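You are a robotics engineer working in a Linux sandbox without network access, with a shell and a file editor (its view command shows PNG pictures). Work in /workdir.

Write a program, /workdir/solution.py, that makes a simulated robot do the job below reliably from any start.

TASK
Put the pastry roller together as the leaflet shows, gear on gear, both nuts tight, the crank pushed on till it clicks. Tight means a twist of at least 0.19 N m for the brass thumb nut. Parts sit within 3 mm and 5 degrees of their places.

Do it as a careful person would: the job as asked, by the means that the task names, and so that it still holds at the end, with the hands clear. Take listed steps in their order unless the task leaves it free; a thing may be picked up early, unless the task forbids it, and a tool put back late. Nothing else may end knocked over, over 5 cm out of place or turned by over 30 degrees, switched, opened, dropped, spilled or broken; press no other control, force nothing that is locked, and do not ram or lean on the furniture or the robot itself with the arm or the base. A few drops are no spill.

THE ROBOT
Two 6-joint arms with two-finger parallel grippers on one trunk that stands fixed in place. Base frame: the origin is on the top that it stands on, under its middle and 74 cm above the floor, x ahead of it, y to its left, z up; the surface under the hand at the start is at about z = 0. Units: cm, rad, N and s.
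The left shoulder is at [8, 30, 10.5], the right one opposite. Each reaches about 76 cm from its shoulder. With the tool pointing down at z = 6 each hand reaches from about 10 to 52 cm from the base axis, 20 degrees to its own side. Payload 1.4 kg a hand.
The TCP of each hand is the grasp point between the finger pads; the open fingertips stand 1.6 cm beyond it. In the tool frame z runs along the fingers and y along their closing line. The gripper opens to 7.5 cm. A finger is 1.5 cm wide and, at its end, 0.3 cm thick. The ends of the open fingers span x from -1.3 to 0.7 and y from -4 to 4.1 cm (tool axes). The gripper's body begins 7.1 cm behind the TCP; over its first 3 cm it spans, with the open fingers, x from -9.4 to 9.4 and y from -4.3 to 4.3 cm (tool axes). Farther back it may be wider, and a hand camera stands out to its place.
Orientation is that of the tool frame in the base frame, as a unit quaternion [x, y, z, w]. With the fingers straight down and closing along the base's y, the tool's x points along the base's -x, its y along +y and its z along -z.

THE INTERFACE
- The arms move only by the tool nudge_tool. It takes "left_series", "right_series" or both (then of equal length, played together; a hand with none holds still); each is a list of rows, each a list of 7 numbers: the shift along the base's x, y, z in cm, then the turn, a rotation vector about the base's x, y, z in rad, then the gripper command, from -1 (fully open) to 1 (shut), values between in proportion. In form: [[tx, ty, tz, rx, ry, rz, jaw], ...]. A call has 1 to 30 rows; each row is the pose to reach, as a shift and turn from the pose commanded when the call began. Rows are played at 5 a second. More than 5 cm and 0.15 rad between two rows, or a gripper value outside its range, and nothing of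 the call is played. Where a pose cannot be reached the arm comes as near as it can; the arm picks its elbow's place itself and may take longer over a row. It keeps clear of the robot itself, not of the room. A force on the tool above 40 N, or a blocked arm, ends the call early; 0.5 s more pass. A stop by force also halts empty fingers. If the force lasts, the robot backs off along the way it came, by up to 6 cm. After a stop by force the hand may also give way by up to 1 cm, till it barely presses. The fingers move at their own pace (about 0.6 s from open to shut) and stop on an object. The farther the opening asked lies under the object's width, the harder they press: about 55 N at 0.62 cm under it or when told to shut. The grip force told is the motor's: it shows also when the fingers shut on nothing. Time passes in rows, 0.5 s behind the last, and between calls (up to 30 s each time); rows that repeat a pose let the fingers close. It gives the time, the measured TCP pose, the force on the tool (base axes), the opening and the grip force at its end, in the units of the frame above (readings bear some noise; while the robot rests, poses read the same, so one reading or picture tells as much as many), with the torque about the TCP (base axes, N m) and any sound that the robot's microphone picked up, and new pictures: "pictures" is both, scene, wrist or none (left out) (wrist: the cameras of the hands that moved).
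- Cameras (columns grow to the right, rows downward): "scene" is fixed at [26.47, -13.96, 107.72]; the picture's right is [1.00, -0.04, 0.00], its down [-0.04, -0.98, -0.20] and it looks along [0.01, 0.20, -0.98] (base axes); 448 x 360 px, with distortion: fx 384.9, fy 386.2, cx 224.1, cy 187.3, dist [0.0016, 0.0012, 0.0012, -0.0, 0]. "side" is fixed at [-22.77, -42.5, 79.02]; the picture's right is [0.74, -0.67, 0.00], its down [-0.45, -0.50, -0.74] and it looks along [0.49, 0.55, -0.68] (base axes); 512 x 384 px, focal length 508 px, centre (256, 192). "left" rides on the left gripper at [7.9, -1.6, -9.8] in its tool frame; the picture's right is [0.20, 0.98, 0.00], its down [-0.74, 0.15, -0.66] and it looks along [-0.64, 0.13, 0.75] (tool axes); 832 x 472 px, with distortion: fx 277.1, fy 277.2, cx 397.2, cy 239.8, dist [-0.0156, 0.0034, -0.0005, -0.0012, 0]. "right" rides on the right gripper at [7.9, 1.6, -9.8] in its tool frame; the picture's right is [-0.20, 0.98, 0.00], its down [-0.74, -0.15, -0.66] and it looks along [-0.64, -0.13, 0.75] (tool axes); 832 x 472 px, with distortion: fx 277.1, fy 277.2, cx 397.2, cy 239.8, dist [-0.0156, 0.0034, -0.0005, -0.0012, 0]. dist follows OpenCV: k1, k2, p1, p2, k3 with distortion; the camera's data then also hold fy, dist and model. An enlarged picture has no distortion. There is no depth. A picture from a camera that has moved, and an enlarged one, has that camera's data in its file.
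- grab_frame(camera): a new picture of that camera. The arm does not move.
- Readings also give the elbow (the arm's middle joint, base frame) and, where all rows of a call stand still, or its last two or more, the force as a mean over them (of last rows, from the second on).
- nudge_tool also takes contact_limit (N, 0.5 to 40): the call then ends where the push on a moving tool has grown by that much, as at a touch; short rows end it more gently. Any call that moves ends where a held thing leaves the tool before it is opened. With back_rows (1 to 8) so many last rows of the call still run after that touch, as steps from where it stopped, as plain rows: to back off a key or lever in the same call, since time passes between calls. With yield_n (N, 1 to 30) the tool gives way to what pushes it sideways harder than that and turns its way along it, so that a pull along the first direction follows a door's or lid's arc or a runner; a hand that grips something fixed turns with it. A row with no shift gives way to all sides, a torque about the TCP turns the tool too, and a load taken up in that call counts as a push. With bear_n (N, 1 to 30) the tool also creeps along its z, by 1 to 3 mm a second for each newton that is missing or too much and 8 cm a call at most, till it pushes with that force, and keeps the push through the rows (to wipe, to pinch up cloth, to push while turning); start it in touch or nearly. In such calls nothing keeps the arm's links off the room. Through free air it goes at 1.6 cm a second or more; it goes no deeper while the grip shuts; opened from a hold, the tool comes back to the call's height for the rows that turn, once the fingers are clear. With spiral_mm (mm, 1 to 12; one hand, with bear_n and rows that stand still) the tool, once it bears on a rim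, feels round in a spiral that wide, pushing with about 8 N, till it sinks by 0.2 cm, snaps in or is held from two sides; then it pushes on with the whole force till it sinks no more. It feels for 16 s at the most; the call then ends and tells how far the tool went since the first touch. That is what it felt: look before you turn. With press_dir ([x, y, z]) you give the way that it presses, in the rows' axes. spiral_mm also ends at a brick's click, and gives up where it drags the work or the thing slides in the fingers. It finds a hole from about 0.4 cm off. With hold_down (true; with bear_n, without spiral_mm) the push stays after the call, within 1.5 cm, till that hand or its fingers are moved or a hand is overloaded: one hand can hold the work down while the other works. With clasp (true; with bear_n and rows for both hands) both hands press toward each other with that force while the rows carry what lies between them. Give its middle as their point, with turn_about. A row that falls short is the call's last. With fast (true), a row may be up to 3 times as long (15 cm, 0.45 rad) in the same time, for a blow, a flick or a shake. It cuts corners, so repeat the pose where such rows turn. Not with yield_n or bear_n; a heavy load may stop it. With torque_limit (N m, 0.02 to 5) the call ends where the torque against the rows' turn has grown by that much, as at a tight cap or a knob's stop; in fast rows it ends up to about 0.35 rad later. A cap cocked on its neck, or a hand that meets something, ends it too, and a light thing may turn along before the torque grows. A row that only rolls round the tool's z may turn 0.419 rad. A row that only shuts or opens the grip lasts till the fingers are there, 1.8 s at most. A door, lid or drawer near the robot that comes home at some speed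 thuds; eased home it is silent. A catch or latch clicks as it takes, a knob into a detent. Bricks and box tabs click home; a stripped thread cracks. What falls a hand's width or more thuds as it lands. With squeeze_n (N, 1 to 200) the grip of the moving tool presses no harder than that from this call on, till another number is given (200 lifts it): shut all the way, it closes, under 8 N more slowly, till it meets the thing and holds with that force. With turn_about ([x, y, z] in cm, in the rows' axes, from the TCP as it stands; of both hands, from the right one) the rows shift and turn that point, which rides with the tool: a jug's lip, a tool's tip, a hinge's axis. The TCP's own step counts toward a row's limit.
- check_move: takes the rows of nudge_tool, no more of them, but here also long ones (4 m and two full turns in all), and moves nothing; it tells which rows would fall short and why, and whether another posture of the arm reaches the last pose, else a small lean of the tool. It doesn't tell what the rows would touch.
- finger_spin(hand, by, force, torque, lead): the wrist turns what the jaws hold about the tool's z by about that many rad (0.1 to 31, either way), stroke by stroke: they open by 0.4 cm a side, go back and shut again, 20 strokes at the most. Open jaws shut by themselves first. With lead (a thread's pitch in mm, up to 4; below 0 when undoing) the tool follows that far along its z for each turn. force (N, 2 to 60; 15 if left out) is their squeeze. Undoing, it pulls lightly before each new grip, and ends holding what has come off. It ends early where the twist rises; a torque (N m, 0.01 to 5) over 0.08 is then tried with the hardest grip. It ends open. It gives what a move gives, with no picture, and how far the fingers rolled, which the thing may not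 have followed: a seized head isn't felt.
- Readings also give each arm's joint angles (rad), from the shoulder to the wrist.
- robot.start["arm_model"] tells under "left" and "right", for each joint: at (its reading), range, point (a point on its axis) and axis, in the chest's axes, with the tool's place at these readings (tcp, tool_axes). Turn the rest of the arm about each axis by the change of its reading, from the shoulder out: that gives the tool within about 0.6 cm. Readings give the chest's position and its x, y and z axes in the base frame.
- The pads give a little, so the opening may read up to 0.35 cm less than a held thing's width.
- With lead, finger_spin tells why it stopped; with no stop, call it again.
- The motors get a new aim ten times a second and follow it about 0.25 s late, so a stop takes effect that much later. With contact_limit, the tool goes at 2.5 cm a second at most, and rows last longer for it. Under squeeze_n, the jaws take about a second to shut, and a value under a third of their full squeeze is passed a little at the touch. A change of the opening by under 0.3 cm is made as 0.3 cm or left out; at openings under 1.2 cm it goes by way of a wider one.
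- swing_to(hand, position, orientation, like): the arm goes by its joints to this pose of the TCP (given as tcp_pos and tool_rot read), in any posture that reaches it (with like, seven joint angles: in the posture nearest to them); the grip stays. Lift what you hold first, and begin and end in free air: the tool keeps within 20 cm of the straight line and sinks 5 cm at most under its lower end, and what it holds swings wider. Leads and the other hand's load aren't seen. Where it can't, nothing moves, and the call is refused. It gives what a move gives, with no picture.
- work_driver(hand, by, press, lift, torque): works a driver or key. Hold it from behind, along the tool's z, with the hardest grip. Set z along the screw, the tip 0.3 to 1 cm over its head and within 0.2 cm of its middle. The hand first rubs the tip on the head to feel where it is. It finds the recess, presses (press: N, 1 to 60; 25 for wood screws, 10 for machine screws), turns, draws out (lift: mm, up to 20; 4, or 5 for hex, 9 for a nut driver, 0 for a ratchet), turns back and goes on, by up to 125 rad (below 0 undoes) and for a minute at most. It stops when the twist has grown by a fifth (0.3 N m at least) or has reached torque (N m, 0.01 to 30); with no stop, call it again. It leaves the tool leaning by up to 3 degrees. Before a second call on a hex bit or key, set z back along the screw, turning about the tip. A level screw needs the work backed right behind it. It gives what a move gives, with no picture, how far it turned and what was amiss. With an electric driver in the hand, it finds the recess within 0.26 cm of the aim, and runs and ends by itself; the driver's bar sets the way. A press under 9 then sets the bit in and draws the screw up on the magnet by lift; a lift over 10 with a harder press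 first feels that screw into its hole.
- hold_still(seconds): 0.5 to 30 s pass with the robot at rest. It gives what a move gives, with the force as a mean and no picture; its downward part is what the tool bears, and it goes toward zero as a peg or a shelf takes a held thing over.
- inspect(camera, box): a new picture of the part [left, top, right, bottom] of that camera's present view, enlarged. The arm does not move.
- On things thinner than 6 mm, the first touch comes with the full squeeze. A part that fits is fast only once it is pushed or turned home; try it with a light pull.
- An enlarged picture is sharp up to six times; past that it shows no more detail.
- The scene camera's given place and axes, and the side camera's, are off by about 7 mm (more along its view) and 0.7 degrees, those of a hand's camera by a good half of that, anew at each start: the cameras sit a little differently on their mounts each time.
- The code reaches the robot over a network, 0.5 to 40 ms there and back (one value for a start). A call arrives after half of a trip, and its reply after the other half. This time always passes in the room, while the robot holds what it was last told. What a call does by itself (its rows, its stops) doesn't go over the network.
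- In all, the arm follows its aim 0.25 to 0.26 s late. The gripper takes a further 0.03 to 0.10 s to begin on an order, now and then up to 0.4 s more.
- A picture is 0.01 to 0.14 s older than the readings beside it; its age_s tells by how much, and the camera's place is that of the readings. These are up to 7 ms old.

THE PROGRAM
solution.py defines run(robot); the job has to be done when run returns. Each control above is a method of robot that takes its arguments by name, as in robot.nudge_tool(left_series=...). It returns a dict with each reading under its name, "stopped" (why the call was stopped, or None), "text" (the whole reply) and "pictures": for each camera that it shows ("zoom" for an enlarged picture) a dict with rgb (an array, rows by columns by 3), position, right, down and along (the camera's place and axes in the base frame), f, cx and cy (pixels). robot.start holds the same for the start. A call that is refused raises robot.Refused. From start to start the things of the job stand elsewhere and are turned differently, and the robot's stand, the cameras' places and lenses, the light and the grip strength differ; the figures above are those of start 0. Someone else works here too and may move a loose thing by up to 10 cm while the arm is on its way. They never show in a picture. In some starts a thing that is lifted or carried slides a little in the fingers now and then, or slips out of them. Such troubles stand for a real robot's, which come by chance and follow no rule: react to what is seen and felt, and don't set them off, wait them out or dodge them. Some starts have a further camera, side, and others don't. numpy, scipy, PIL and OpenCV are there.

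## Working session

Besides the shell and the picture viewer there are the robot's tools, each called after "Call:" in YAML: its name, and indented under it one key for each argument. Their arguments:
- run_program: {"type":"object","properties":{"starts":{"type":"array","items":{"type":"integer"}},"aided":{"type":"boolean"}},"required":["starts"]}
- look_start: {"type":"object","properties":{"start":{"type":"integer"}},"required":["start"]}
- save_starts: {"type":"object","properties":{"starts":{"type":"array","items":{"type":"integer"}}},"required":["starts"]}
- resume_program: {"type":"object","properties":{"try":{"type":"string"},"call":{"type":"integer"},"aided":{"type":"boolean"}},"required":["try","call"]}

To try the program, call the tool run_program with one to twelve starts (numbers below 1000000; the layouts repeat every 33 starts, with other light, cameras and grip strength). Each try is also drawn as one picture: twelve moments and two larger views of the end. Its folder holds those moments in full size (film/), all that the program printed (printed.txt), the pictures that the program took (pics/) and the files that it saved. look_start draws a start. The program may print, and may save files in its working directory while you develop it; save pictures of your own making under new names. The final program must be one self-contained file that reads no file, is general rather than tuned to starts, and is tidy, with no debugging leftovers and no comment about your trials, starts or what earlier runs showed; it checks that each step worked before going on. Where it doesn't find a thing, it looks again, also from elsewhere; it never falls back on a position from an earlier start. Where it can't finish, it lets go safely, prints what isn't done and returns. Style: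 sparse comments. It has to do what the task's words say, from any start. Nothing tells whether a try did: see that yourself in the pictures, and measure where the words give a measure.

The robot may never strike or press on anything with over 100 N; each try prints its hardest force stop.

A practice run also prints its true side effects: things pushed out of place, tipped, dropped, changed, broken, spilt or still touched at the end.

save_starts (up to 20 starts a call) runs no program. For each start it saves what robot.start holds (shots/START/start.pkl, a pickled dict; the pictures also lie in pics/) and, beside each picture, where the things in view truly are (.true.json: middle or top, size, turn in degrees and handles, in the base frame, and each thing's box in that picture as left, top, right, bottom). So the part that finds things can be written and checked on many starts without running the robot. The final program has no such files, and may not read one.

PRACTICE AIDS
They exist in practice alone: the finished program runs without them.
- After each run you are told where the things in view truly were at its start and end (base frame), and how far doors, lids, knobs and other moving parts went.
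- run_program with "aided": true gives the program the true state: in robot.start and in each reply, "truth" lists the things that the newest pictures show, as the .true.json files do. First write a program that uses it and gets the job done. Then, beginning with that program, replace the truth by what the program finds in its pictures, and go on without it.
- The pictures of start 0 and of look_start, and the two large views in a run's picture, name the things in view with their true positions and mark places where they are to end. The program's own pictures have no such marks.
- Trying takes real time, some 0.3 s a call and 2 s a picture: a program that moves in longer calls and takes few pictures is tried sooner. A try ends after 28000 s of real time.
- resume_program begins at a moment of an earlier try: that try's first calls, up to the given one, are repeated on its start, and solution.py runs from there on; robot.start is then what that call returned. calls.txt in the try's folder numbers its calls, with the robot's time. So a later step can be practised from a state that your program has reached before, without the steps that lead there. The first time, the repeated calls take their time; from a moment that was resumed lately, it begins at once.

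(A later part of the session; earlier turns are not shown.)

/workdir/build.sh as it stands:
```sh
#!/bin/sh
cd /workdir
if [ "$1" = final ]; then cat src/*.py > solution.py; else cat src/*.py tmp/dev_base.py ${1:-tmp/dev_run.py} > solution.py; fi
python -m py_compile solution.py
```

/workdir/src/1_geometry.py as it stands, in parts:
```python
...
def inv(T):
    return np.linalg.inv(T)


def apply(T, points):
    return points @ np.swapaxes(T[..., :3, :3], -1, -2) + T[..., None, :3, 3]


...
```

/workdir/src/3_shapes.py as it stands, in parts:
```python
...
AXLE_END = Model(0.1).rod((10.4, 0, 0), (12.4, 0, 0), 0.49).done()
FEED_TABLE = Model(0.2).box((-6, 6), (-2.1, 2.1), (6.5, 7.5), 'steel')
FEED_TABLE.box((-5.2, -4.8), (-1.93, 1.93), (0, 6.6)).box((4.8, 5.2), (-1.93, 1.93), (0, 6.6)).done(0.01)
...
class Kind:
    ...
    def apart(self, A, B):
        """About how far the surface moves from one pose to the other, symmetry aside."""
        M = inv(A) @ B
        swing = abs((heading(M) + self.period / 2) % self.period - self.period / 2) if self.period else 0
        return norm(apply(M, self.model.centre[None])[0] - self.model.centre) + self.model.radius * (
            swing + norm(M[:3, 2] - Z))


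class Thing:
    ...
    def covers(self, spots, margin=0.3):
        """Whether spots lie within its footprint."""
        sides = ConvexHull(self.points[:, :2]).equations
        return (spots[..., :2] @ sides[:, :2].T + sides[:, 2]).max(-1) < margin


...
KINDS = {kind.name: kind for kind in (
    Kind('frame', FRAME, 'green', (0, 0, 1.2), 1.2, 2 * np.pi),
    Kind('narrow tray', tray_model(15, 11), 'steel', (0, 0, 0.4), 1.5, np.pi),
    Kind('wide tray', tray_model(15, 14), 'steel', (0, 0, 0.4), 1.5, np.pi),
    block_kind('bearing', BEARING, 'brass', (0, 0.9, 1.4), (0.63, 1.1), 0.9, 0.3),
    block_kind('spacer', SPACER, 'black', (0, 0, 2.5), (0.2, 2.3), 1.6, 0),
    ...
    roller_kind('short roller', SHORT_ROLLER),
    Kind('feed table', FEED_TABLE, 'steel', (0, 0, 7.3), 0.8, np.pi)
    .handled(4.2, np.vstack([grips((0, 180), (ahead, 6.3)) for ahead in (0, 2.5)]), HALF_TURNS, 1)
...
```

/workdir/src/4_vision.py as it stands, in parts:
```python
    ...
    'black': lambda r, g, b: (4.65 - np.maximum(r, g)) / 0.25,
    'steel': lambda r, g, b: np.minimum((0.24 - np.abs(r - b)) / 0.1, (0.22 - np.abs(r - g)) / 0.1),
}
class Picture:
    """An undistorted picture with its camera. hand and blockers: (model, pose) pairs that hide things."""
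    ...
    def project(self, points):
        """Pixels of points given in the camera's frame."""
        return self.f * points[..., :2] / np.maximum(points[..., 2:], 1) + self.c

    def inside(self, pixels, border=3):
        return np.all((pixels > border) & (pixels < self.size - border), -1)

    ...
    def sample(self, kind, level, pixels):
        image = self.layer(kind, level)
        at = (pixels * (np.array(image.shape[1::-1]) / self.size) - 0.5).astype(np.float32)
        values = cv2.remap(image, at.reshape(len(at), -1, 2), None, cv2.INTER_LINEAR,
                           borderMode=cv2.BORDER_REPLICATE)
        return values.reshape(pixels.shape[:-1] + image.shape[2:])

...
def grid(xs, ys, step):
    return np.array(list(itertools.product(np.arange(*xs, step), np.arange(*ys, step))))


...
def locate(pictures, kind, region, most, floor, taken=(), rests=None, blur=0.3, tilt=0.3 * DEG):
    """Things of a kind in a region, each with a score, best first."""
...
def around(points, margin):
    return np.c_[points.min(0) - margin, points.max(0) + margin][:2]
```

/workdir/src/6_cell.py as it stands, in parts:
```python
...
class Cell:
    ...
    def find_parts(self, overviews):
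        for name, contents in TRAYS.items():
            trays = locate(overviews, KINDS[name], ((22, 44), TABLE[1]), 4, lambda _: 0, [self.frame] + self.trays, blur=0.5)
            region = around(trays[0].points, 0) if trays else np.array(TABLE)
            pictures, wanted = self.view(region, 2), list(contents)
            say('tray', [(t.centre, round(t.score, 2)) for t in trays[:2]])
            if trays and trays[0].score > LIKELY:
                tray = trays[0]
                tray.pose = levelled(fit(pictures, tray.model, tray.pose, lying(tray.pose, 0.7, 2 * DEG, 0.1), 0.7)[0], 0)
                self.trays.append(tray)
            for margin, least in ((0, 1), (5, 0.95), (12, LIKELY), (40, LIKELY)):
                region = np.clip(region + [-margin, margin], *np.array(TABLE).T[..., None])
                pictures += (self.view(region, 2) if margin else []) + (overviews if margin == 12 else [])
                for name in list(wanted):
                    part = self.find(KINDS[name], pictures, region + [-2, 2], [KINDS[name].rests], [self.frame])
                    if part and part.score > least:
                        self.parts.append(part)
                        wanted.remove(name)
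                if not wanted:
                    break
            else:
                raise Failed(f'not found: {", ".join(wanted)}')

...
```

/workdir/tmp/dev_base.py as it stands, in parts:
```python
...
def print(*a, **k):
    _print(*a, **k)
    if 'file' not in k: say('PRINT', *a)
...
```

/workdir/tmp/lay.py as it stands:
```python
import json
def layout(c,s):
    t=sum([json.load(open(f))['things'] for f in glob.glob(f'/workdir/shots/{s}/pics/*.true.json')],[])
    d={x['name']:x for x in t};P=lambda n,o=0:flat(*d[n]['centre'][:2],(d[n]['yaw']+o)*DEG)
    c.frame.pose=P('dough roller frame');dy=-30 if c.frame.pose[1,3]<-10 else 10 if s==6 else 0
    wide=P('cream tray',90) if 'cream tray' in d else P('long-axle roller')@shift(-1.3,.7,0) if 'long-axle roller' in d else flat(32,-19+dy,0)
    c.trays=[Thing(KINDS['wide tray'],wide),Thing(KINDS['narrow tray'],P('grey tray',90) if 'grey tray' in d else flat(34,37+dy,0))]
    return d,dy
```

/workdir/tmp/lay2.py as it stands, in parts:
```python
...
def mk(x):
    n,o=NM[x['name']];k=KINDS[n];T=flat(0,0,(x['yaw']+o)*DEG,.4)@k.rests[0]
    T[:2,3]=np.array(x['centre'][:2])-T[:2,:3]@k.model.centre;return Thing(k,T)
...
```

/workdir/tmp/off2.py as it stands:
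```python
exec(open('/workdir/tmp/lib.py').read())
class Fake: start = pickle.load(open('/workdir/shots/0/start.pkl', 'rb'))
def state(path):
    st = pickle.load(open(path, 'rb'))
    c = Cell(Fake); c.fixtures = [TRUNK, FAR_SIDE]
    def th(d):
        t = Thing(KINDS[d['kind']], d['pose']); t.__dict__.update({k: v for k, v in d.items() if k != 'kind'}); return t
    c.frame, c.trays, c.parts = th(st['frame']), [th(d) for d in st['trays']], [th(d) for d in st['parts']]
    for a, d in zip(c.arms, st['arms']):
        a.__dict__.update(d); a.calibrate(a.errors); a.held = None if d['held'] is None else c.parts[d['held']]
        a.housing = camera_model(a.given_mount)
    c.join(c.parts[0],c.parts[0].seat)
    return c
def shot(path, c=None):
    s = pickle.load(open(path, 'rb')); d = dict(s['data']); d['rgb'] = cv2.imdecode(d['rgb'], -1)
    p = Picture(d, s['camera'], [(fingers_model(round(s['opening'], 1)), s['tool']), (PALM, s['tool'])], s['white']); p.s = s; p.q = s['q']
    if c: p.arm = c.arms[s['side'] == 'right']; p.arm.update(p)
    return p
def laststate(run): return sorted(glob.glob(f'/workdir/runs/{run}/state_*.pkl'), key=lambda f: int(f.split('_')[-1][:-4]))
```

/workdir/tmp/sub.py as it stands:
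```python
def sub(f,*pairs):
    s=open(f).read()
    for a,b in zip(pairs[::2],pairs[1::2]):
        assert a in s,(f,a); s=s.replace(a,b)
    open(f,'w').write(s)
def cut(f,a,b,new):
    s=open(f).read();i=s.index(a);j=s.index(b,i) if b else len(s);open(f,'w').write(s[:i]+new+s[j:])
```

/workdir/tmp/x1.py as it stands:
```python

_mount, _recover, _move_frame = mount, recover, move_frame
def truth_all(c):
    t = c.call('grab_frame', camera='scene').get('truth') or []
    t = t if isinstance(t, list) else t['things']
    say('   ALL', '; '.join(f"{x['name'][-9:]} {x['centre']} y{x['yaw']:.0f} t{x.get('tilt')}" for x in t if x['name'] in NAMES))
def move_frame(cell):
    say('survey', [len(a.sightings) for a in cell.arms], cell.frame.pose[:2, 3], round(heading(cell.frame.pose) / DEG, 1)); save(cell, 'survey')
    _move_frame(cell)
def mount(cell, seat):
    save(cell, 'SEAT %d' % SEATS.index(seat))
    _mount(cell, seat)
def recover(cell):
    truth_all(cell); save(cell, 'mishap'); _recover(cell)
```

```bash
cd /workdir && export OMP_NUM_THREADS=1; cat > tmp/c14.py <<'EOF'
exec(open('/workdir/tmp/t12.py').read().split("if __name")[0]);exec(open('/workdir/tmp/lay2.py').read())
def load(f):
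    D,th,x=pickle.load(open(f,'rb'));P=[]
    for d in D: p=Picture.__new__(Picture);p.__dict__=d;P.append(p)
    return P,th,mk(x)
if __name__=='__main__':
  for f in sorted(glob.glob('tmp/wide_*.pkl')):
    P,th,t=load(f);o=''
    for p in P:
        for pts in(apply(t.pose,np.c_[grid((-5,5.1),(-1.5,1.6),1),np.full(44,7.5)]),apply(th[-1][1],np.c_[grid((-12,13),(-12,13),3),np.full(81,.4)])):
            px=p.project(apply(inv(p.camera),pts));px=px[p.inside(px)]
            if not len(px): o+=' -';continue
            v=p.sample('rgb',0,px[:,None])[:,0];l=np.log(v+10);o+=' %.2f/%d'%(np.median(l[:,0]+l[:,1]-2*l[:,2])/2,np.median(v[:,1]))
        o+=' |'
    print(f[9:-4],o)
EOF
python tmp/c14.py
```

```text
029_start1  0.02/144 0.10/164 | 0.02/173 0.10/156 |
029_start12  -0.05/117 0.03/130 | -0.14/206 0.02/152 |
029_start22  -0.03/168 0.05/164 | -0.06/228 0.06/166 |
029_start3  -0.02/161 0.06/154 | -0.02/92 0.06/152 |
029_start5  -0.02/178 0.07/159 | -0.01/152 0.07/169 |
029_start6  -0.08/222 0.04/168 | -0.05/130 0.04/155 |
030_start1  0.02/147 0.10/164 | 0.02/174 0.11/158 |
030_start12  -0.05/117 0.03/133 | -0.14/216 0.03/159 |
030_start33  -0.04/224 0.05/165 | -0.01/82 0.07/148 |
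030_start37  -0.08/239 0.06/156 | -0.04/127 0.05/150 |
030_start42  -0.03/221 0.06/186 | -0.01/173 0.07/179 |
030_start47  -0.01/159 0.07/189 | 0.00/116 0.08/199 |
030_start54  -0.21/248 0.03/180 | -0.03/103 0.04/164 |
030_start57  -0.04/156 0.05/161 | -0.04/95 0.05/150 |
030_start58  -0.10/252 0.10/179 | 0.00/90 0.11/153 |
030_start6  -0.08/222 0.03/169 | -0.04/133 0.04/159 |
030_start63  -0.04/252 0.07/182 | -0.03/115 0.07/177 |
```

```bash
cd /workdir && export OMP_NUM_THREADS=1; cat > tmp/ed.py <<'EOF'
exec(open('/workdir/tmp/sub.py').read())
sub('src/4_vision.py',"    'steel': lambda","    'grey': lambda r, g, b: np.minimum((0.1 + b - (r + g) / 2) / 0.13, (0.22 - np.abs(r - g)) / 0.1) * (g > 4.3),\n    'steel': lambda")
sub('src/3_shapes.py',"(6.5, 7.5), 'steel')","(6.5, 7.5), 'grey')","FEED_TABLE, 'steel'","FEED_TABLE, 'grey'")
EOF
python tmp/ed.py; cat > tmp/c15.py <<'EOF'
exec(open('/workdir/tmp/c14.py').read().split("if __name__==")[0])
for f in sorted(glob.glob('tmp/wide_*.pkl'))[int(sys.argv[1])::2]:
    P,th,t=load(f);k=t.kind;taken=[Thing(KINDS[n],T) for n,T in th if n in('short roller','crank')];tray=Thing(KINDS['wide tray'],th[-1][1]);t0=time.time()
    R=locate(P,k,around(tray.points,2),17,lambda s:.4*tray.covers(s,0),taken)
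    e=np.array([k.apart(t.pose,r.pose) for r in R]);s=np.array([r.score for r in R])
    print(f[9:-4],'true %.2f near %.2f far %.2f'%(s[e<1.3].max(initial=0),s[(e>=1.3)&(e<5)].max(initial=0),s[e>=5].max(initial=0)),round(time.time()-t0))
EOF
python tmp/c15.py 0 > tmp/o0 2>&1 & python tmp/c15.py 1 > tmp/o1 2>&1; wait; cat tmp/o0 tmp/o1
```

```text
029_start1 true 1.03 near 0.55 far 0.36 2
029_start22 true 1.35 near 0.00 far 0.63 3
029_start5 true 1.17 near 0.00 far 0.67 2
030_start1 true 0.95 near 0.00 far 0.42 2
030_start33 true 1.21 near 0.00 far 0.74 3
030_start42 true 1.16 near 0.84 far 0.43 2
030_start54 true 1.28 near 0.96 far 0.42 3
030_start58 true 1.22 near 1.03 far 0.63 2
030_start63 true 1.14 near 0.89 far 0.51 2
029_start12 true 1.19 near 0.00 far 0.74 3
029_start3 true 1.11 near 0.54 far 0.79 3
029_start6 true 1.33 near 0.89 far 0.70 3
030_start12 true 1.21 near 0.00 far 0.77 3
030_start37 true 1.31 near 1.01 far 0.78 3
030_start47 true 1.03 near 0.52 far 0.73 2
030_start57 true 1.26 near 0.00 far 0.54 3
030_start6 true 1.31 near 0.68 far 0.71 3
```

```bash
cd /workdir && export OMP_NUM_THREADS=1; sed -i 's/((0, 1), (5, 0.95), (12/((0, 0.95), (5, 0.9), (12/' src/6_cell.py; sed -i 's/((0.1 + b - (r/((0.11 + b - (r/' src/4_vision.py; python tmp/t9.py 0 1.5 > tmp/o0 2>&1 & python tmp/t9.py 1 1.5 > tmp/o1 2>&1; wait; cat tmp/o0 tmp/o1 | cut -c1-130; ./build.sh tmp/x1.py
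```

```text
0 [33. 12.] 71 25 gap 1.6 r l l rl l ll l l ll l l l168 l171 rl  0 9
2 [28. 11.] 43 0 gap 3.0 r lr l r l l l l ll l l l140 l140 rl  0 6
4 [26.  6.] 19 26 gap 1.6 r l l r l ll l l ll l l l180 l171 rl  0 7
6 [32. 20.] 54 7 gap 2.1 r l l l l l l l l l l l152 l160 rl  0 3
8 [26. 13.] 46 9 gap 1.4 r l l l l ll l l ll l l l164 l164 rl  0 6
10 [25.  7.] 14 12 gap 2.8 l lr l r l l l lr ll l l l151 l151 rl  0 7
12 [ 34. -19.] 138 7 gap 1.5 r r lr r r r r r rr r lr r192 r187 rl  0 8
14 [18.  3.] 12 20 gap 1.6 r l lr rl l ll r lr lr l l l163 l167 r  1 9
16 [17.  4.] 18 11 gap 2.4 r lr lr r lr lr r lr lr l l l156 l160 rl  0 11
18 [ 32. -21.] 121 4 gap 2.1 r r r r r r r r r r r r180 r172 rl  0 3
20 [ 24. -18.] -40 7 gap 1.9 r r r r r r r r r r lr r152 r152 rr  0 5
22 [24. 10.] 55 7 gap 2.0 r l l rl l ll l l ll l l l176 l164 rl  0 7
24 [29. 11.] 73 23 gap 1.6 r l l rl l ll rl l ll l l l176 l171 rl  0 11
26 [28. 12.] 59 3 gap 2.2 r l l rl l ll l l ll l l l160 l156 rl  0 7
28 [16.  4.] 19 27 gap 1.8 r lr lr r l ll r lr lr l l l160 l164 rl  0 12
30 [29. 12.] 51 10 gap 2.2 r l l rr l ll l l ll l l l180 l180 rl  0 7
32 [26.  9.] 35 6 gap 2.7 r l l r l ll l l ll l l l179 l184 rl  0 6
1 [18.  1.] 12 17 gap 2.1 r lr lr r l ll r l ll l l l163 l160 r  0 7
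3 [24.  7.] 52 16 gap 2.2 r l l r l ll r l ll l l l184 l180 rl  0 6
5 [ 27. -19.] -43 2 gap 3.0 r r r r r r r r r r lr r168 r160 rr  0 4
7 [ 34. -19.] 121 7 gap 1.6 r r lr r r r r r r r lr r164 r164 rl  0 6
9 [29. 10.] 69 16 gap 1.8 r l l r l l rr l ll l l l156 l159 rl  0 7
11 [16.  6.] 4 19 gap 1.8 r l lr r l ll r l ll l l l155 l168 r  0 5
13 [28.  7.] 30 11 gap 2.0 r l l l l ll l l ll l l l176 l171 rl  0 6
15 [ 27. -22.] -58 3 gap 2.8 r r r r r r r r r r lr r160 r156 rr  0 4
17 [27.  7.] 29 10 gap 2.4 r lr lr l l l l lr l l l l144 l144 rl  0 7
19 [21. 10.] 42 16 gap 1.6 r lr l l l ll l l ll l l l140 l140 rl  0 7
21 [33.  9.] 62 19 gap 1.4 r l l l l ll l l ll l l l176 l184 rl  0 7
23 [30.  8.] 37 8 gap 1.9 r lr l rl l ll l lr ll l l l160 l151 rl  0 11
25 [18.  2.] 9 23 gap 1.6 r l lr r l ll r lr lr l l l167 l167 r  0 8
27 [ 25. -19.] -42 2 gap 1.8 r r r r r r r r r r lr r184 r184 rr  0 5
29 [ 25. -19.] -59 3 gap 1.6 r r r r r r r r r r lr r172 r171 rr  0 5
31 [25. 11.] 54 6 gap 2.3 r lr l r l ll l l ll l l l151 l151 rl  0 8
```

Call:
run_program:
  starts: [57,47,33,12,16,17,19,20,23,27,28,30]
  aided: true

```text
start 57: the program ran to its end; ended at 1429 s after 592 calls; force stops 0; side effects: none; picture: runs/031_start57/film.png
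truly, at the start (base frame, cm): dough roller frame middle [29.4, 9.9, 7.8], turned 179.0 degrees; brass bearing middle [24.0, 43.4, 1.3], turned -90.0 degrees; brass bearing middle [30.8, 43.4, 1.3], turned -90.0 degrees; spacer block middle [24.0, 37.0, 2.3], turned -90.0 degrees; spacer block middle [30.8, 37.0, 2.3], turned -90.0 degrees; pressure block middle [24.0, 30.6, 1.1], turned -90.0 degrees; pressure block middle [30.8, 30.6, 1.1], turned -90.0 degrees; long-axle roller middle [30.9, -19.0, 2.3], turned 173.0 degrees; short-axle roller middle [24.0, -17.1, 2.3], turned 175.0 degrees; feed table middle [44.2, -16.1, 4.2], turned 89.0 degrees; cheek cap middle [41.5, 43.6, 1.0], turned -90.0 degrees; cheek cap middle [41.5, 37.8, 1.0], turned -90.0 degrees; crank middle [39.8, -27.4, 1.5], turned -6.0 degrees; brass thumb nut middle [38.0, 31.0, 1.2], turned -90.0 degrees; brass thumb nut middle [44.5, 31.0, 1.2], turned -90.0 degrees; grey tray middle [34.5, 37.0, 0.6], turned -90.0 degrees
truly, at the end (base frame, cm): dough roller frame middle [26.4, 9.6, 7.8], turned 57.0 degrees; brass bearing middle [20.1, 3.5, 7.1], turned -123.0 degrees; brass bearing middle [29.3, 17.8, 7.1], turned -123.0 degrees; spacer block middle [29.3, 17.8, 9.9], turned 57.0 degrees; spacer block middle [20.1, 3.5, 9.9], turned -123.0 degrees; pressure block middle [29.3, 17.9, 12.5], turned -123.0 degrees; pressure block middle [20.1, 3.6, 12.5], turned -123.0 degrees; long-axle roller middle [25.1, 11.1, 7.4], turned -33.0 degrees; short-axle roller middle [24.5, 10.2, 11.2], turned -33.0 degrees; feed table middle [29.7, 7.5, 5.3], turned 57.0 degrees; cheek cap middle [20.1, 3.6, 13.8], turned -123.0 degrees; cheek cap middle [29.3, 17.9, 13.8], turned -122.0 degrees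; crank middle [32.4, 22.6, 5.2], turned 147.0 degrees; brass thumb nut middle [18.0, 5.0, 15.1], turned 104.0 degrees; brass thumb nut middle [27.2, 19.2, 15.1], turned -157.0 degrees; yellow t-shirt middle [21.2, -50.0, 2.2], its own corners (two of the hem, then the upper outer ends) [[16.1, -52.3, 0.3], [21.6, -49.4, 0.2], [24.4, -56.2, 0.1], [16.8, -38.5, 0.2]], the middle of its top edge [25.7, -46.5, 0.2], 22% lying open
The pastry roller is put together.

start 47: the program ran to its end; ended at 1606 s after 689 calls; force stops 0; side effects: none; picture: runs/031_start47/film.png
truly, at the start (base frame, cm): dough roller frame middle [36.2, 9.4, 7.8], turned -73.0 degrees; brass bearing middle [23.6, 43.0, 1.3], turned -92.0 degrees; brass bearing middle [30.4, 42.8, 1.3], turned -92.0 degrees; spacer block middle [23.4, 36.6, 2.3], turned -92.0 degrees; spacer block middle [30.2, 36.4, 2.3], turned -92.0 degrees; pressure block middle [23.2, 30.2, 1.1], turned -92.0 degrees; pressure block middle [30.0, 30.0, 1.1], turned -92.0 degrees; long-axle roller middle [30.9, -20.0, 2.3], turned 177.0 degrees; short-axle roller middle [24.0, -18.6, 2.3], turned 179.0 degrees; feed table middle [46.9, -15.6, 4.0], turned -4.0 degrees; cheek cap middle [41.1, 42.7, 1.0], turned -92.0 degrees; cheek cap middle [40.9, 36.9, 1.0], turned -92.0 degrees; crank middle [40.4, -27.9, 1.5], turned -2.0 degrees; brass thumb nut middle [37.2, 30.2, 1.2], turned -92.0 degrees; brass thumb nut middle [43.7, 30.0, 1.2], turned -92.0 degrees; grey tray middle [33.9, 36.3, 0.6], turned -92.0 degrees
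truly, at the end (base frame, cm): dough roller frame middle [27.8, 10.1, 7.8], turned 35.0 degrees; brass bearing middle [19.6, 6.9, 7.1], turned -145.0 degrees; brass bearing middle [33.7, 16.7, 7.1], turned -145.0 degrees; spacer block middle [33.7, 16.6, 9.9], turned -145.0 degrees; spacer block middle [19.6, 6.9, 9.9], turned -145.0 degrees; pressure block middle [33.6, 16.6, 12.5], turned -145.0 degrees; pressure block middle [19.7, 6.9, 12.5], turned -144.0 degrees; long-axle roller middle [27.1, 12.1, 7.4], turned -55.0 degrees; short-axle roller middle [26.2, 11.5, 11.2], turned -55.0 degrees; feed table middle [30.1, 6.9, 5.3], turned 35.0 degrees; cheek cap middle [19.7, 7.0, 13.8], turned -144.0 degrees; cheek cap middle [33.6, 16.7, 13.8], turned -145.0 degrees; crank middle [38.1, 20.1, 5.2], turned 125.0 degrees; brass thumb nut middle [18.3, 9.0, 15.1], turned -86.0 degrees; brass thumb nut middle [32.2, 18.7, 15.1], turned -176.0 degrees; yellow t-shirt middle [21.2, -50.0, 2.2], its own corners (two of the hem, then the upper outer ends) [[16.1, -52.3, 0.3], [21.6, -49.4, 0.2], [24.4, -56.2, 0.1], [16.8, -38.5, 0.2]], the middle of its top edge [25.7, -46.5, 0.2], 22% lying open
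Mishap: the spacer is not where it was.
The pastry roller is put together.

start 33: the program ran to its end; ended at 1621 s after 695 calls; force stops 0; side effects: none; picture: runs/031_start33/film.png
truly, at the start (base frame, cm): dough roller frame middle [37.4, 11.5, 7.8], turned -179.0 degrees; brass bearing middle [24.0, 43.4, 1.3], turned -90.0 degrees; brass bearing middle [30.8, 43.4, 1.3], turned -90.0 degrees; spacer block middle [24.0, 37.0, 2.3], turned -90.0 degrees; spacer block middle [30.8, 37.0, 2.3], turned -90.0 degrees; pressure block middle [24.0, 30.6, 1.1], turned -90.0 degrees; pressure block middle [30.8, 30.6, 1.1], turned -90.0 degrees; long-axle roller middle [30.3, -18.1, 2.3], turned 172.0 degrees; short-axle roller middle [23.5, -15.9, 2.3], turned 171.0 degrees; feed table middle [41.5, -14.1, 4.2], turned -98.0 degrees; cheek cap middle [41.5, 43.6, 1.0], turned -90.0 degrees; cheek cap middle [41.5, 37.8, 1.0], turned -90.0 degrees; crank middle [38.8, -26.9, 1.5], turned -8.0 degrees; brass thumb nut middle [38.0, 31.0, 1.2], turned -90.0 degrees; brass thumb nut middle [44.5, 31.0, 1.2], turned -90.0 degrees; grey tray middle [34.5, 37.0, 0.6], turned -90.0 degrees
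truly, at the end (base frame, cm): dough roller frame middle [30.4, 10.8, 7.8], turned 66.0 degrees; brass bearing middle [32.0, 19.3, 7.1], turned -114.0 degrees; brass bearing middle [25.1, 3.7, 7.1], turned -114.0 degrees; spacer block middle [32.0, 19.3, 9.9], turned 66.0 degrees; spacer block middle [25.1, 3.7, 9.9], turned -114.0 degrees; pressure block middle [32.0, 19.3, 12.5], turned -114.0 degrees; pressure block middle [25.1, 3.8, 12.5], turned -114.0 degrees; long-axle roller middle [28.8, 12.0, 7.4], turned -24.0 degrees; short-axle roller middle [28.4, 11.0, 11.2], turned -24.0 degrees; feed table middle [34.0, 9.2, 5.3], turned -114.0 degrees; cheek cap middle [32.0, 19.3, 13.8], turned -114.0 degrees; cheek cap middle [25.1, 3.7, 13.8], turned -114.0 degrees; crank middle [34.1, 24.5, 5.2], turned 156.0 degrees; brass thumb nut middle [29.7, 20.3, 15.1], turned -146.0 degrees; brass thumb nut middle [22.8, 4.8, 15.1], turned -87.0 degrees; yellow t-shirt middle [21.2, -50.0, 2.2], its own corners (two of the hem, then the upper outer ends) [[16.1, -52.3, 0.3], [21.6, -49.4, 0.2], [24.4, -56.2, 0.1], [16.8, -38.5, 0.2]], the middle of its top edge [25.7, -46.5, 0.2], 22% lying open
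Mishap: the long roller is not where it was.
The pastry roller is put together.

start 12: the program ran to its end; ended at 1498 s after 637 calls; force stops 0; side effects: none; picture: runs/031_start12/film.png
truly, at the start (base frame, cm): dough roller frame middle [29.8, -17.5, 7.8], turned 161.0 degrees; brass bearing middle [22.8, 11.8, 1.3], turned -86.0 degrees; brass bearing middle [29.6, 12.3, 1.3], turned -86.0 degrees; spacer block middle [23.3, 5.5, 2.3], turned -86.0 degrees; spacer block middle [30.0, 5.9, 2.3], turned -86.0 degrees; pressure block middle [23.7, -0.9, 1.1], turned -86.0 degrees; pressure block middle [30.5, -0.5, 1.1], turned -86.0 degrees; long-axle roller middle [30.6, -48.1, 2.3], turned 178.0 degrees; short-axle roller middle [23.6, -46.9, 2.3], turned -179.0 degrees; feed table middle [39.8, -44.7, 4.2], turned -3.0 degrees; cheek cap middle [40.3, 13.2, 1.0], turned -86.0 degrees; cheek cap middle [40.7, 7.4, 1.0], turned -86.0 degrees; crank middle [40.4, -55.5, 1.5], turned 0.0 degrees; brass thumb nut middle [37.6, 0.4, 1.2], turned -86.0 degrees; brass thumb nut middle [44.1, 0.8, 1.2], turned -86.0 degrees; yellow t-shirt middle [21.2, -80.0, 2.2], its own corners (two of the hem, then the upper outer ends) [[16.1, -82.3, 0.3], [21.6, -79.4, 0.2], [24.4, -86.2, 0.1], [16.8, -68.5, 0.2]], the middle of its top edge [25.7, -76.5, 0.2], 22% lying open
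truly, at the end (base frame, cm): dough roller frame middle [35.8, -17.5, 7.8], turned 126.0 degrees; brass bearing middle [39.2, -25.6, 7.1], turned -54.0 degrees; brass bearing middle [29.2, -11.8, 7.1], turned -54.0 degrees; spacer block middle [39.2, -25.6, 9.9], turned -54.0 degrees; spacer block middle [29.2, -11.9, 9.9], turned -54.0 degrees; pressure block middle [39.2, -25.6, 12.5], turned -54.0 degrees; pressure block middle [29.2, -11.8, 12.5], turned -54.0 degrees; long-axle roller middle [33.8, -18.1, 7.4], turned 36.0 degrees; short-axle roller middle [34.5, -19.1, 11.2], turned 36.0 degrees; feed table middle [39.0, -15.1, 5.3], turned -54.0 degrees; cheek cap middle [29.3, -11.9, 13.8], turned 126.0 degrees; cheek cap middle [39.2, -25.6, 13.8], turned -54.0 degrees; crank middle [25.8, -7.1, 5.2], turned -144.0 degrees; brass thumb nut middle [37.2, -27.0, 15.1], turned 125.0 degrees; brass thumb nut middle [27.2, -13.3, 15.1], turned -114.0 degrees; cream tray middle [32.6, -48.1, 0.6], turned -90.0 degrees
Mishap: the nut slipped from the fingers.
The pastry roller is put together.

start 16: the program ran to its end; ended at 1365 s after 597 calls; force stops 0; side effects: none; picture: runs/031_start16/film.png
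truly, at the start (base frame, cm): dough roller frame middle [34.7, 5.8, 7.8], turned 15.0 degrees; brass bearing middle [24.0, 43.4, 1.3], turned -90.0 degrees; brass bearing middle [30.8, 43.4, 1.3], turned -90.0 degrees; spacer block middle [24.0, 37.0, 2.3], turned -90.0 degrees; spacer block middle [30.8, 37.0, 2.3], turned -90.0 degrees; pressure block middle [24.0, 30.6, 1.1], turned -90.0 degrees; pressure block middle [30.8, 30.6, 1.1], turned -90.0 degrees; long-axle roller middle [29.4, -20.0, 2.3], turned 179.0 degrees; short-axle roller middle [22.4, -18.9, 2.3], turned -179.0 degrees; feed table middle [43.4, -17.4, 4.0], turned 6.0 degrees; cheek cap middle [41.5, 43.6, 1.0], turned -90.0 degrees; cheek cap middle [41.5, 37.8, 1.0], turned -90.0 degrees; crank middle [39.2, -27.4, 1.5], turned 1.0 degrees; brass thumb nut middle [38.0, 31.0, 1.2], turned -90.0 degrees; brass thumb nut middle [44.5, 31.0, 1.2], turned -90.0 degrees; grey tray middle [34.5, 37.0, 0.6], turned -90.0 degrees
truly, at the end (base frame, cm): dough roller frame middle [24.8, 5.6, 7.8], turned 6.0 degrees; brass bearing middle [33.0, 8.5, 7.1], turned -173.0 degrees; brass bearing middle [16.1, 6.6, 7.1], turned -173.0 degrees; spacer block middle [33.1, 8.5, 9.9], turned 7.0 degrees; spacer block middle [16.1, 6.6, 9.9], turned -174.0 degrees; pressure block middle [33.0, 8.6, 12.5], turned -174.0 degrees; pressure block middle [16.1, 6.7, 12.5], turned -173.0 degrees; long-axle roller middle [25.4, 7.6, 7.4], turned -84.0 degrees; short-axle roller middle [24.1, 7.6, 11.2], turned -84.0 degrees; feed table middle [26.2, 1.6, 5.3], turned 6.0 degrees; cheek cap middle [33.0, 8.6, 13.8], turned -173.0 degrees; cheek cap middle [16.1, 6.7, 13.8], turned -173.0 degrees; crank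 middle [38.9, 9.5, 5.2], turned 96.0 degrees; brass thumb nut middle [15.9, 9.1, 15.1], turned -163.0 degrees; brass thumb nut middle [32.8, 11.0, 15.1], turned 146.0 degrees; yellow t-shirt middle [21.2, -50.0, 2.1], its own corners (two of the hem, then the upper outer ends) [[16.1, -52.3, 0.3], [21.6, -49.4, 0.2], [24.4, -56.2, 0.1], [16.8, -38.5, 0.1]], the middle of its top edge [25.8, -46.5, 0.2], 22% lying open
Mishap: no hand can bring the cap to its place.
Mishap: the cap is not where it was.
The pastry roller is put together.

start 17: the program ran to its end; ended at 1310 s after 569 calls; force stops 0; side effects: none; picture: runs/031_start17/film.png
truly, at the start (base frame, cm): dough roller frame middle [36.4, 15.1, 7.8], turned 9.0 degrees; brass bearing middle [24.0, 43.4, 1.3], turned -90.0 degrees; brass bearing middle [30.8, 43.4, 1.3], turned -90.0 degrees; spacer block middle [24.0, 37.0, 2.3], turned -90.0 degrees; spacer block middle [30.8, 37.0, 2.3], turned -90.0 degrees; pressure block middle [24.0, 30.6, 1.1], turned -90.0 degrees; pressure block middle [30.8, 30.6, 1.1], turned -90.0 degrees; long-axle roller middle [29.4, -20.1, 2.3], turned -168.0 degrees; short-axle roller middle [22.3, -20.4, 2.3], turned -169.0 degrees; feed table middle [38.5, -12.5, 4.2], turned -78.0 degrees; cheek cap middle [41.5, 43.6, 1.0], turned -90.0 degrees; cheek cap middle [41.5, 37.8, 1.0], turned -90.0 degrees; crank middle [40.4, -25.4, 1.5], turned 12.0 degrees; brass thumb nut middle [38.0, 31.0, 1.2], turned -90.0 degrees; brass thumb nut middle [44.5, 31.0, 1.2], turned -90.0 degrees; grey tray middle [34.5, 37.0, 0.6], turned -90.0 degrees
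truly, at the end (base frame, cm): dough roller frame middle [24.8, 9.0, 7.8], turned 35.0 degrees; brass bearing middle [30.7, 15.5, 7.1], turned -145.0 degrees; brass bearing middle [16.7, 5.7, 7.1], turned -145.0 degrees; spacer block middle [30.6, 15.4, 9.9], turned 35.0 degrees; spacer block middle [16.7, 5.7, 9.9], turned -145.0 degrees; pressure block middle [30.6, 15.4, 12.5], turned -145.0 degrees; pressure block middle [16.7, 5.7, 12.5], turned -145.0 degrees; long-axle roller middle [24.2, 10.9, 7.4], turned -55.0 degrees; short-axle roller middle [23.2, 10.2, 11.2], turned -55.0 degrees; feed table middle [26.5, 5.0, 5.3], turned -145.0 degrees; cheek cap middle [16.6, 5.8, 13.8], turned -145.0 degrees; cheek cap middle [30.6, 15.4, 13.8], turned -145.0 degrees; crank middle [35.2, 18.9, 5.2], turned 125.0 degrees; brass thumb nut middle [15.3, 7.8, 15.1], turned -117.0 degrees; brass thumb nut middle [29.2, 17.5, 15.1], turned 128.0 degrees; yellow t-shirt middle [21.2, -50.0, 2.2], its own corners (two of the hem, then the upper outer ends) [[16.1, -52.3, 0.3], [21.6, -49.4, 0.2], [24.4, -56.2, 0.1], [16.8, -38.5, 0.2]], the middle of its top edge [25.7, -46.5, 0.2], 22% lying open
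The pastry roller is put together.

start 19: the program ran to its end; ended at 1610 s after 691 calls; force stops 0; side effects: none; picture: runs/031_start19/film.png
truly, at the start (base frame, cm): dough roller frame middle [35.8, 12.3, 7.8], turned -36.0 degrees; brass bearing middle [24.0, 43.4, 1.3], turned -90.0 degrees; brass bearing middle [30.8, 43.4, 1.3], turned -90.0 degrees; spacer block middle [24.0, 37.0, 2.3], turned -90.0 degrees; spacer block middle [30.8, 37.0, 2.3], turned -90.0 degrees; pressure block middle [24.0, 30.6, 1.1], turned -90.0 degrees; pressure block middle [30.8, 30.6, 1.1], turned -90.0 degrees; long-axle roller middle [29.8, -17.7, 2.3], turned 178.0 degrees; short-axle roller middle [22.9, -16.2, 2.3], turned 177.0 degrees; feed table middle [40.5, -12.6, 4.2], turned -92.0 degrees; cheek cap middle [41.5, 43.6, 1.0], turned -90.0 degrees; cheek cap middle [41.5, 37.8, 1.0], turned -90.0 degrees; crank middle [39.2, -25.5, 1.5], turned -2.0 degrees; brass thumb nut middle [38.0, 31.0, 1.2], turned -90.0 degrees; brass thumb nut middle [44.5, 31.0, 1.2], turned -90.0 degrees; grey tray middle [34.5, 37.0, 0.6], turned -90.0 degrees
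truly, at the end (base frame, cm): dough roller frame middle [28.1, 10.9, 7.8], turned 41.0 degrees; brass bearing middle [20.3, 6.8, 7.1], turned -139.0 degrees; brass bearing middle [33.2, 17.9, 7.1], turned -140.0 degrees; spacer block middle [33.2, 17.9, 9.9], turned 41.0 degrees; spacer block middle [20.3, 6.8, 9.9], turned -139.0 degrees; pressure block middle [33.2, 17.9, 12.5], turned -139.0 degrees; pressure block middle [20.3, 6.8, 12.5], turned 41.0 degrees; long-axle roller middle [27.2, 12.7, 7.4], turned -49.0 degrees; short-axle roller middle [26.4, 12.0, 11.2], turned -49.0 degrees; feed table middle [30.6, 7.8, 5.3], turned -139.0 degrees; cheek cap middle [20.3, 6.8, 13.8], turned -140.0 degrees; cheek cap middle [33.2, 17.8, 13.8], turned -139.0 degrees; crank middle [37.5, 21.6, 5.2], turned 131.0 degrees; brass thumb nut middle [18.7, 8.8, 15.1], turned -157.0 degrees; brass thumb nut middle [31.6, 19.8, 15.1], turned 143.0 degrees; yellow t-shirt middle [21.2, -50.0, 2.2], its own corners (two of the hem, then the upper outer ends) [[16.1, -52.3, 0.3], [21.6, -49.4, 0.2], [24.4, -56.2, 0.1], [16.8, -38.5, 0.2]], the middle of its top edge [25.7, -46.5, 0.2], 22% lying open
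Mishap: the fingers did not close on the pressure block.
Mishap: the pressure block is not where it was.
Mishap: the pressure block is not where it was.
The pastry roller is put together.

start 20: the program ran to its end; ended at 1331 s after 588 calls; force stops 0; side effects: none; picture: runs/031_start20/film.png
truly, at the start (base frame, cm): dough roller frame middle [29.3, -19.1, 7.8], turned -10.0 degrees; brass bearing middle [23.3, 12.4, 1.3], turned -90.0 degrees; brass bearing middle [30.1, 12.4, 1.3], turned -90.0 degrees; spacer block middle [23.2, 6.0, 2.3], turned -90.0 degrees; spacer block middle [30.0, 6.0, 2.3], turned -90.0 degrees; pressure block middle [23.2, -0.4, 1.1], turned -90.0 degrees; pressure block middle [30.0, -0.4, 1.1], turned -90.0 degrees; long-axle roller middle [30.1, -48.3, 2.3], turned 170.0 degrees; short-axle roller middle [23.3, -46.1, 2.3], turned 173.0 degrees; feed table middle [44.8, -49.3, 4.0], turned -14.0 degrees; cheek cap middle [40.8, 12.5, 1.0], turned -90.0 degrees; cheek cap middle [40.7, 6.7, 1.0], turned -90.0 degrees; crank middle [38.6, -57.1, 1.5], turned -8.0 degrees; brass thumb nut middle [37.2, -0.1, 1.2], turned -90.0 degrees; brass thumb nut middle [43.7, -0.1, 1.2], turned -90.0 degrees; yellow t-shirt middle [21.2, -80.0, 2.2], its own corners (two of the hem, then the upper outer ends) [[16.1, -82.3, 0.3], [21.6, -79.4, 0.2], [24.4, -86.2, 0.1], [16.8, -68.5, 0.2]], the middle of its top edge [25.7, -76.5, 0.2], 22% lying open
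truly, at the end (base frame, cm): dough roller frame middle [23.3, -16.8, 7.8], turned -27.0 degrees; brass bearing middle [16.7, -11.1, 7.1], turned -27.0 degrees; brass bearing middle [31.8, -18.8, 7.1], turned -27.0 degrees; spacer block middle [31.9, -18.9, 9.9], turned -27.0 degrees; spacer block middle [16.7, -11.1, 9.9], turned -27.0 degrees; pressure block middle [31.8, -18.8, 12.5], turned -27.0 degrees; pressure block middle [16.7, -11.1, 12.5], turned -27.0 degrees; long-axle roller middle [24.7, -15.2, 7.4], turned -117.0 degrees; short-axle roller middle [23.9, -14.7, 11.2], turned 63.0 degrees; feed table middle [21.5, -20.3, 5.3], turned -27.0 degrees; cheek cap middle [31.8, -18.8, 13.8], turned -27.0 degrees; cheek cap middle [16.7, -11.1, 13.8], turned 153.0 degrees; crank middle [37.0, -21.2, 5.2], turned 63.0 degrees; brass thumb nut middle [17.8, -8.9, 15.1], turned -32.0 degrees; brass thumb nut middle [33.0, -16.6, 15.1], turned 179.0 degrees; cream tray middle [32.1, -48.6, 0.6], turned -98.0 degrees
The pastry roller is put together.

start 23: the program ran to its end; ended at 1354 s after 582 calls; force stops 0; side effects: none; picture: runs/031_start23/film.png
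truly, at the start (base frame, cm): dough roller frame middle [35.9, 11.4, 7.8], turned 68.0 degrees; brass bearing middle [24.0, 43.4, 1.3], turned -90.0 degrees; brass bearing middle [30.8, 43.4, 1.3], turned -90.0 degrees; spacer block middle [24.0, 37.0, 2.3], turned -90.0 degrees; spacer block middle [30.8, 37.0, 2.3], turned -90.0 degrees; pressure block middle [24.0, 30.6, 1.1], turned -90.0 degrees; pressure block middle [30.8, 30.6, 1.1], turned -90.0 degrees; long-axle roller middle [29.1, -19.4, 2.3], turned 173.0 degrees; short-axle roller middle [22.2, -17.5, 2.3], turned 175.0 degrees; feed table middle [39.2, -16.6, 4.2], turned 4.0 degrees; cheek cap middle [41.5, 43.6, 1.0], turned -90.0 degrees; cheek cap middle [41.5, 37.8, 1.0], turned -90.0 degrees; crank middle [38.0, -27.8, 1.5], turned -6.0 degrees; brass thumb nut middle [38.0, 31.0, 1.2], turned -90.0 degrees; brass thumb nut middle [44.5, 31.0, 1.2], turned -90.0 degrees; grey tray middle [34.5, 37.0, 0.6], turned -90.0 degrees
truly, at the end (base frame, cm): dough roller frame middle [31.9, 10.2, 7.8], turned 50.0 degrees; brass bearing middle [24.9, 4.9, 7.1], turned 50.0 degrees; brass bearing middle [35.8, 18.0, 7.1], turned -130.0 degrees; spacer block middle [35.7, 18.0, 9.9], turned 50.0 degrees; spacer block middle [24.8, 5.0, 9.9], turned -130.0 degrees; pressure block middle [35.7, 18.0, 12.5], turned -129.0 degrees; pressure block middle [24.8, 5.0, 12.5], turned -130.0 degrees; long-axle roller middle [30.7, 11.9, 7.4], turned -40.0 degrees; short-axle roller middle [29.9, 11.1, 11.2], turned -40.0 degrees; feed table middle [35.0, 7.7, 5.3], turned 51.0 degrees; cheek cap middle [24.8, 5.0, 13.8], turned -130.0 degrees; cheek cap middle [35.7, 18.0, 13.8], turned -130.0 degrees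; crank middle [39.3, 22.5, 5.2], turned 140.0 degrees; brass thumb nut middle [33.9, 19.6, 15.1], turned -116.0 degrees; brass thumb nut middle [23.0, 6.6, 15.1], turned -143.0 degrees; yellow t-shirt middle [21.2, -50.0, 2.2], its own corners (two of the hem, then the upper outer ends) [[16.1, -52.3, 0.3], [21.6, -49.4, 0.2], [24.4, -56.2, 0.1], [16.8, -38.5, 0.2]], the middle of its top edge [25.7, -46.5, 0.2], 22% lying open
Mishap: the bearing is not where it was.
The pastry roller is put together.

start 27: the program ran to its end; ended at 1176 s after 521 calls; force stops 0; side effects: none; picture: runs/031_start27/film.png
truly, at the start (base frame, cm): dough roller frame middle [27.9, -19.5, 7.8], turned -40.0 degrees; brass bearing middle [22.3, 12.2, 1.3], turned -88.0 degrees; brass bearing middle [29.0, 12.4, 1.3], turned -88.0 degrees; spacer block middle [22.5, 5.8, 2.3], turned -88.0 degrees; spacer block middle [29.3, 6.0, 2.3], turned -88.0 degrees; pressure block middle [22.7, -0.6, 1.1], turned -88.0 degrees; pressure block middle [29.5, -0.4, 1.1], turned -88.0 degrees; long-axle roller middle [29.2, -49.9, 2.3], turned 176.0 degrees; short-axle roller middle [22.3, -48.5, 2.3], turned 179.0 degrees; feed table middle [44.6, -48.4, 4.0], turned -176.0 degrees; cheek cap middle [39.7, 13.0, 1.0], turned -88.0 degrees; cheek cap middle [39.9, 7.2, 1.0], turned -88.0 degrees; crank middle [38.7, -57.8, 1.5], turned -2.0 degrees; brass thumb nut middle [36.7, 0.3, 1.2], turned -88.0 degrees; brass thumb nut middle [43.2, 0.5, 1.2], turned -88.0 degrees; cream tray middle [31.2, -50.0, 0.6], turned -92.0 degrees
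truly, at the end (base frame, cm): dough roller frame middle [27.9, -19.5, 7.8], turned -40.0 degrees; brass bearing middle [22.7, -12.4, 7.1], turned -41.0 degrees; brass bearing middle [35.6, -23.5, 7.1], turned -41.0 degrees; spacer block middle [35.6, -23.5, 9.9], turned -40.0 degrees; spacer block middle [22.7, -12.4, 9.9], turned -40.0 degrees; pressure block middle [35.7, -23.5, 12.5], turned -40.0 degrees; pressure block middle [22.7, -12.4, 12.5], turned -40.0 degrees; long-axle roller middle [29.6, -18.3, 7.4], turned -131.0 degrees; short-axle roller middle [28.7, -17.5, 11.2], turned 50.0 degrees; feed table middle [25.3, -22.5, 5.3], turned 140.0 degrees; cheek cap middle [35.7, -23.5, 13.8], turned -40.0 degrees; cheek cap middle [22.7, -12.4, 13.8], turned -41.0 degrees; crank middle [40.0, -27.1, 5.2], turned 50.0 degrees; brass thumb nut middle [24.3, -10.6, 15.1], turned -160.0 degrees; brass thumb nut middle [37.2, -21.6, 15.1], turned -171.0 degrees; cream tray middle [31.2, -50.0, 0.6], turned -92.0 degrees
Mishap: the short roller is not where it was.
The pastry roller is put together.

start 28: the program ran to its end; ended at 681 s after 203 calls; force stops 0; side effects: none; picture: runs/031_start28/film.png
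truly, at the start (base frame, cm): dough roller frame middle [27.5, 10.0, 7.8], turned -139.0 degrees; brass bearing middle [24.0, 43.4, 1.3], turned -90.0 degrees; brass bearing middle [30.8, 43.4, 1.3], turned -90.0 degrees; spacer block middle [24.0, 37.0, 2.3], turned -90.0 degrees; spacer block middle [30.8, 37.0, 2.3], turned -90.0 degrees; pressure block middle [24.0, 30.6, 1.1], turned -90.0 degrees; pressure block middle [30.8, 30.6, 1.1], turned -90.0 degrees; long-axle roller middle [32.5, -20.5, 2.3], turned 179.0 degrees; short-axle roller middle [25.5, -19.3, 2.3], turned -179.0 degrees; feed table middle [39.9, -10.2, 4.0], turned 74.0 degrees; cheek cap middle [41.5, 43.6, 1.0], turned -90.0 degrees; cheek cap middle [41.5, 37.8, 1.0], turned -90.0 degrees; crank middle [42.2, -28.0, 1.5], turned 0.0 degrees; brass thumb nut middle [38.0, 31.0, 1.2], turned -90.0 degrees; brass thumb nut middle [44.5, 31.0, 1.2], turned -90.0 degrees; grey tray middle [34.5, 37.0, 0.6], turned -90.0 degrees
truly, at the end (base frame, cm): dough roller frame middle [19.2, 8.7, 7.8], turned -60.0 degrees; brass bearing middle [24.0, 43.4, 1.3], turned -90.0 degrees; brass bearing middle [30.8, 43.4, 1.3], turned -90.0 degrees; spacer block middle [24.0, 37.0, 2.3], turned -90.0 degrees; spacer block middle [30.8, 37.0, 2.3], turned -90.0 degrees; pressure block middle [24.0, 30.6, 1.1], turned -90.0 degrees; pressure block middle [30.8, 30.6, 1.1], turned -90.0 degrees; long-axle roller middle [32.5, -20.5, 2.3], turned 179.0 degrees; short-axle roller middle [25.5, -19.3, 2.3], turned -179.0 degrees; feed table middle [39.9, -10.2, 4.0], turned 74.0 degrees; cheek cap middle [41.5, 43.6, 1.0], turned -90.0 degrees; cheek cap middle [41.5, 37.8, 1.0], turned -90.0 degrees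; crank middle [42.2, -28.0, 1.5], turned 0.0 degrees; brass thumb nut middle [38.0, 31.0, 1.2], turned -90.0 degrees; brass thumb nut middle [44.5, 31.0, 1.2], turned -90.0 degrees; yellow t-shirt middle [21.2, -50.0, 2.2], its own corners (two of the hem, then the upper outer ends) [[16.1, -52.3, 0.3], [21.6, -49.4, 0.2], [24.4, -56.2, 0.1], [16.8, -38.5, 0.2]], the middle of its top edge [25.7, -46.5, 0.2], 22% lying open
Stopped: the frame could not be brought within reach. Not done: feed table, bearing, bearing, long roller, spacer, spacer, short roller, pressure block, pressure block, cap, cap, nut, nut, crank.

start 30: the program ran to its end; ended at 1355 s after 581 calls; force stops 0; side effects: none; picture: runs/031_start30/film.png
truly, at the start (base frame, cm): dough roller frame middle [33.3, 8.7, 7.8], turned 108.0 degrees; brass bearing middle [24.0, 43.4, 1.3], turned -90.0 degrees; brass bearing middle [30.8, 43.4, 1.3], turned -90.0 degrees; spacer block middle [24.0, 37.0, 2.3], turned -90.0 degrees; spacer block middle [30.8, 37.0, 2.3], turned -90.0 degrees; pressure block middle [24.0, 30.6, 1.1], turned -90.0 degrees; pressure block middle [30.8, 30.6, 1.1], turned -90.0 degrees; long-axle roller middle [29.3, -20.2, 2.3], turned 178.0 degrees; short-axle roller middle [22.3, -18.9, 2.3], turned 180.0 degrees; feed table middle [44.9, -18.0, 4.0], turned -164.0 degrees; cheek cap middle [41.5, 43.6, 1.0], turned -90.0 degrees; cheek cap middle [41.5, 37.8, 1.0], turned -90.0 degrees; crank middle [38.9, -27.8, 1.5], turned -1.0 degrees; brass thumb nut middle [38.0, 31.0, 1.2], turned -90.0 degrees; brass thumb nut middle [44.5, 31.0, 1.2], turned -90.0 degrees; grey tray middle [34.5, 37.0, 0.6], turned -90.0 degrees
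truly, at the end (base frame, cm): dough roller frame middle [30.4, 10.6, 7.8], turned 64.0 degrees; brass bearing middle [24.8, 3.8, 7.1], turned -116.0 degrees; brass bearing middle [32.3, 19.1, 7.1], turned -116.0 degrees; spacer block middle [32.3, 19.1, 9.9], turned 64.0 degrees; spacer block middle [24.8, 3.8, 9.9], turned -116.0 degrees; pressure block middle [32.3, 19.1, 12.5], turned -116.0 degrees; pressure block middle [24.8, 3.8, 12.5], turned -116.0 degrees; long-axle roller middle [28.9, 11.9, 7.4], turned -26.0 degrees; short-axle roller middle [28.3, 10.9, 11.2], turned -26.0 degrees; feed table middle [34.0, 8.9, 5.3], turned -116.0 degrees; cheek cap middle [32.3, 19.1, 13.8], turned -116.0 degrees; cheek cap middle [24.8, 3.8, 13.8], turned -116.0 degrees; crank middle [34.7, 24.2, 5.2], turned 154.0 degrees; brass thumb nut middle [22.6, 5.0, 15.1], turned -103.0 degrees; brass thumb nut middle [30.0, 20.2, 15.1], turned -170.0 degrees; yellow t-shirt middle [21.2, -50.0, 2.2], its own corners (two of the hem, then the upper outer ends) [[16.1, -52.3, 0.3], [21.6, -49.4, 0.2], [24.4, -56.2, 0.1], [16.8, -38.5, 0.2]], the middle of its top edge [25.7, -46.5, 0.2], 22% lying open
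The pastry roller is put together.
```

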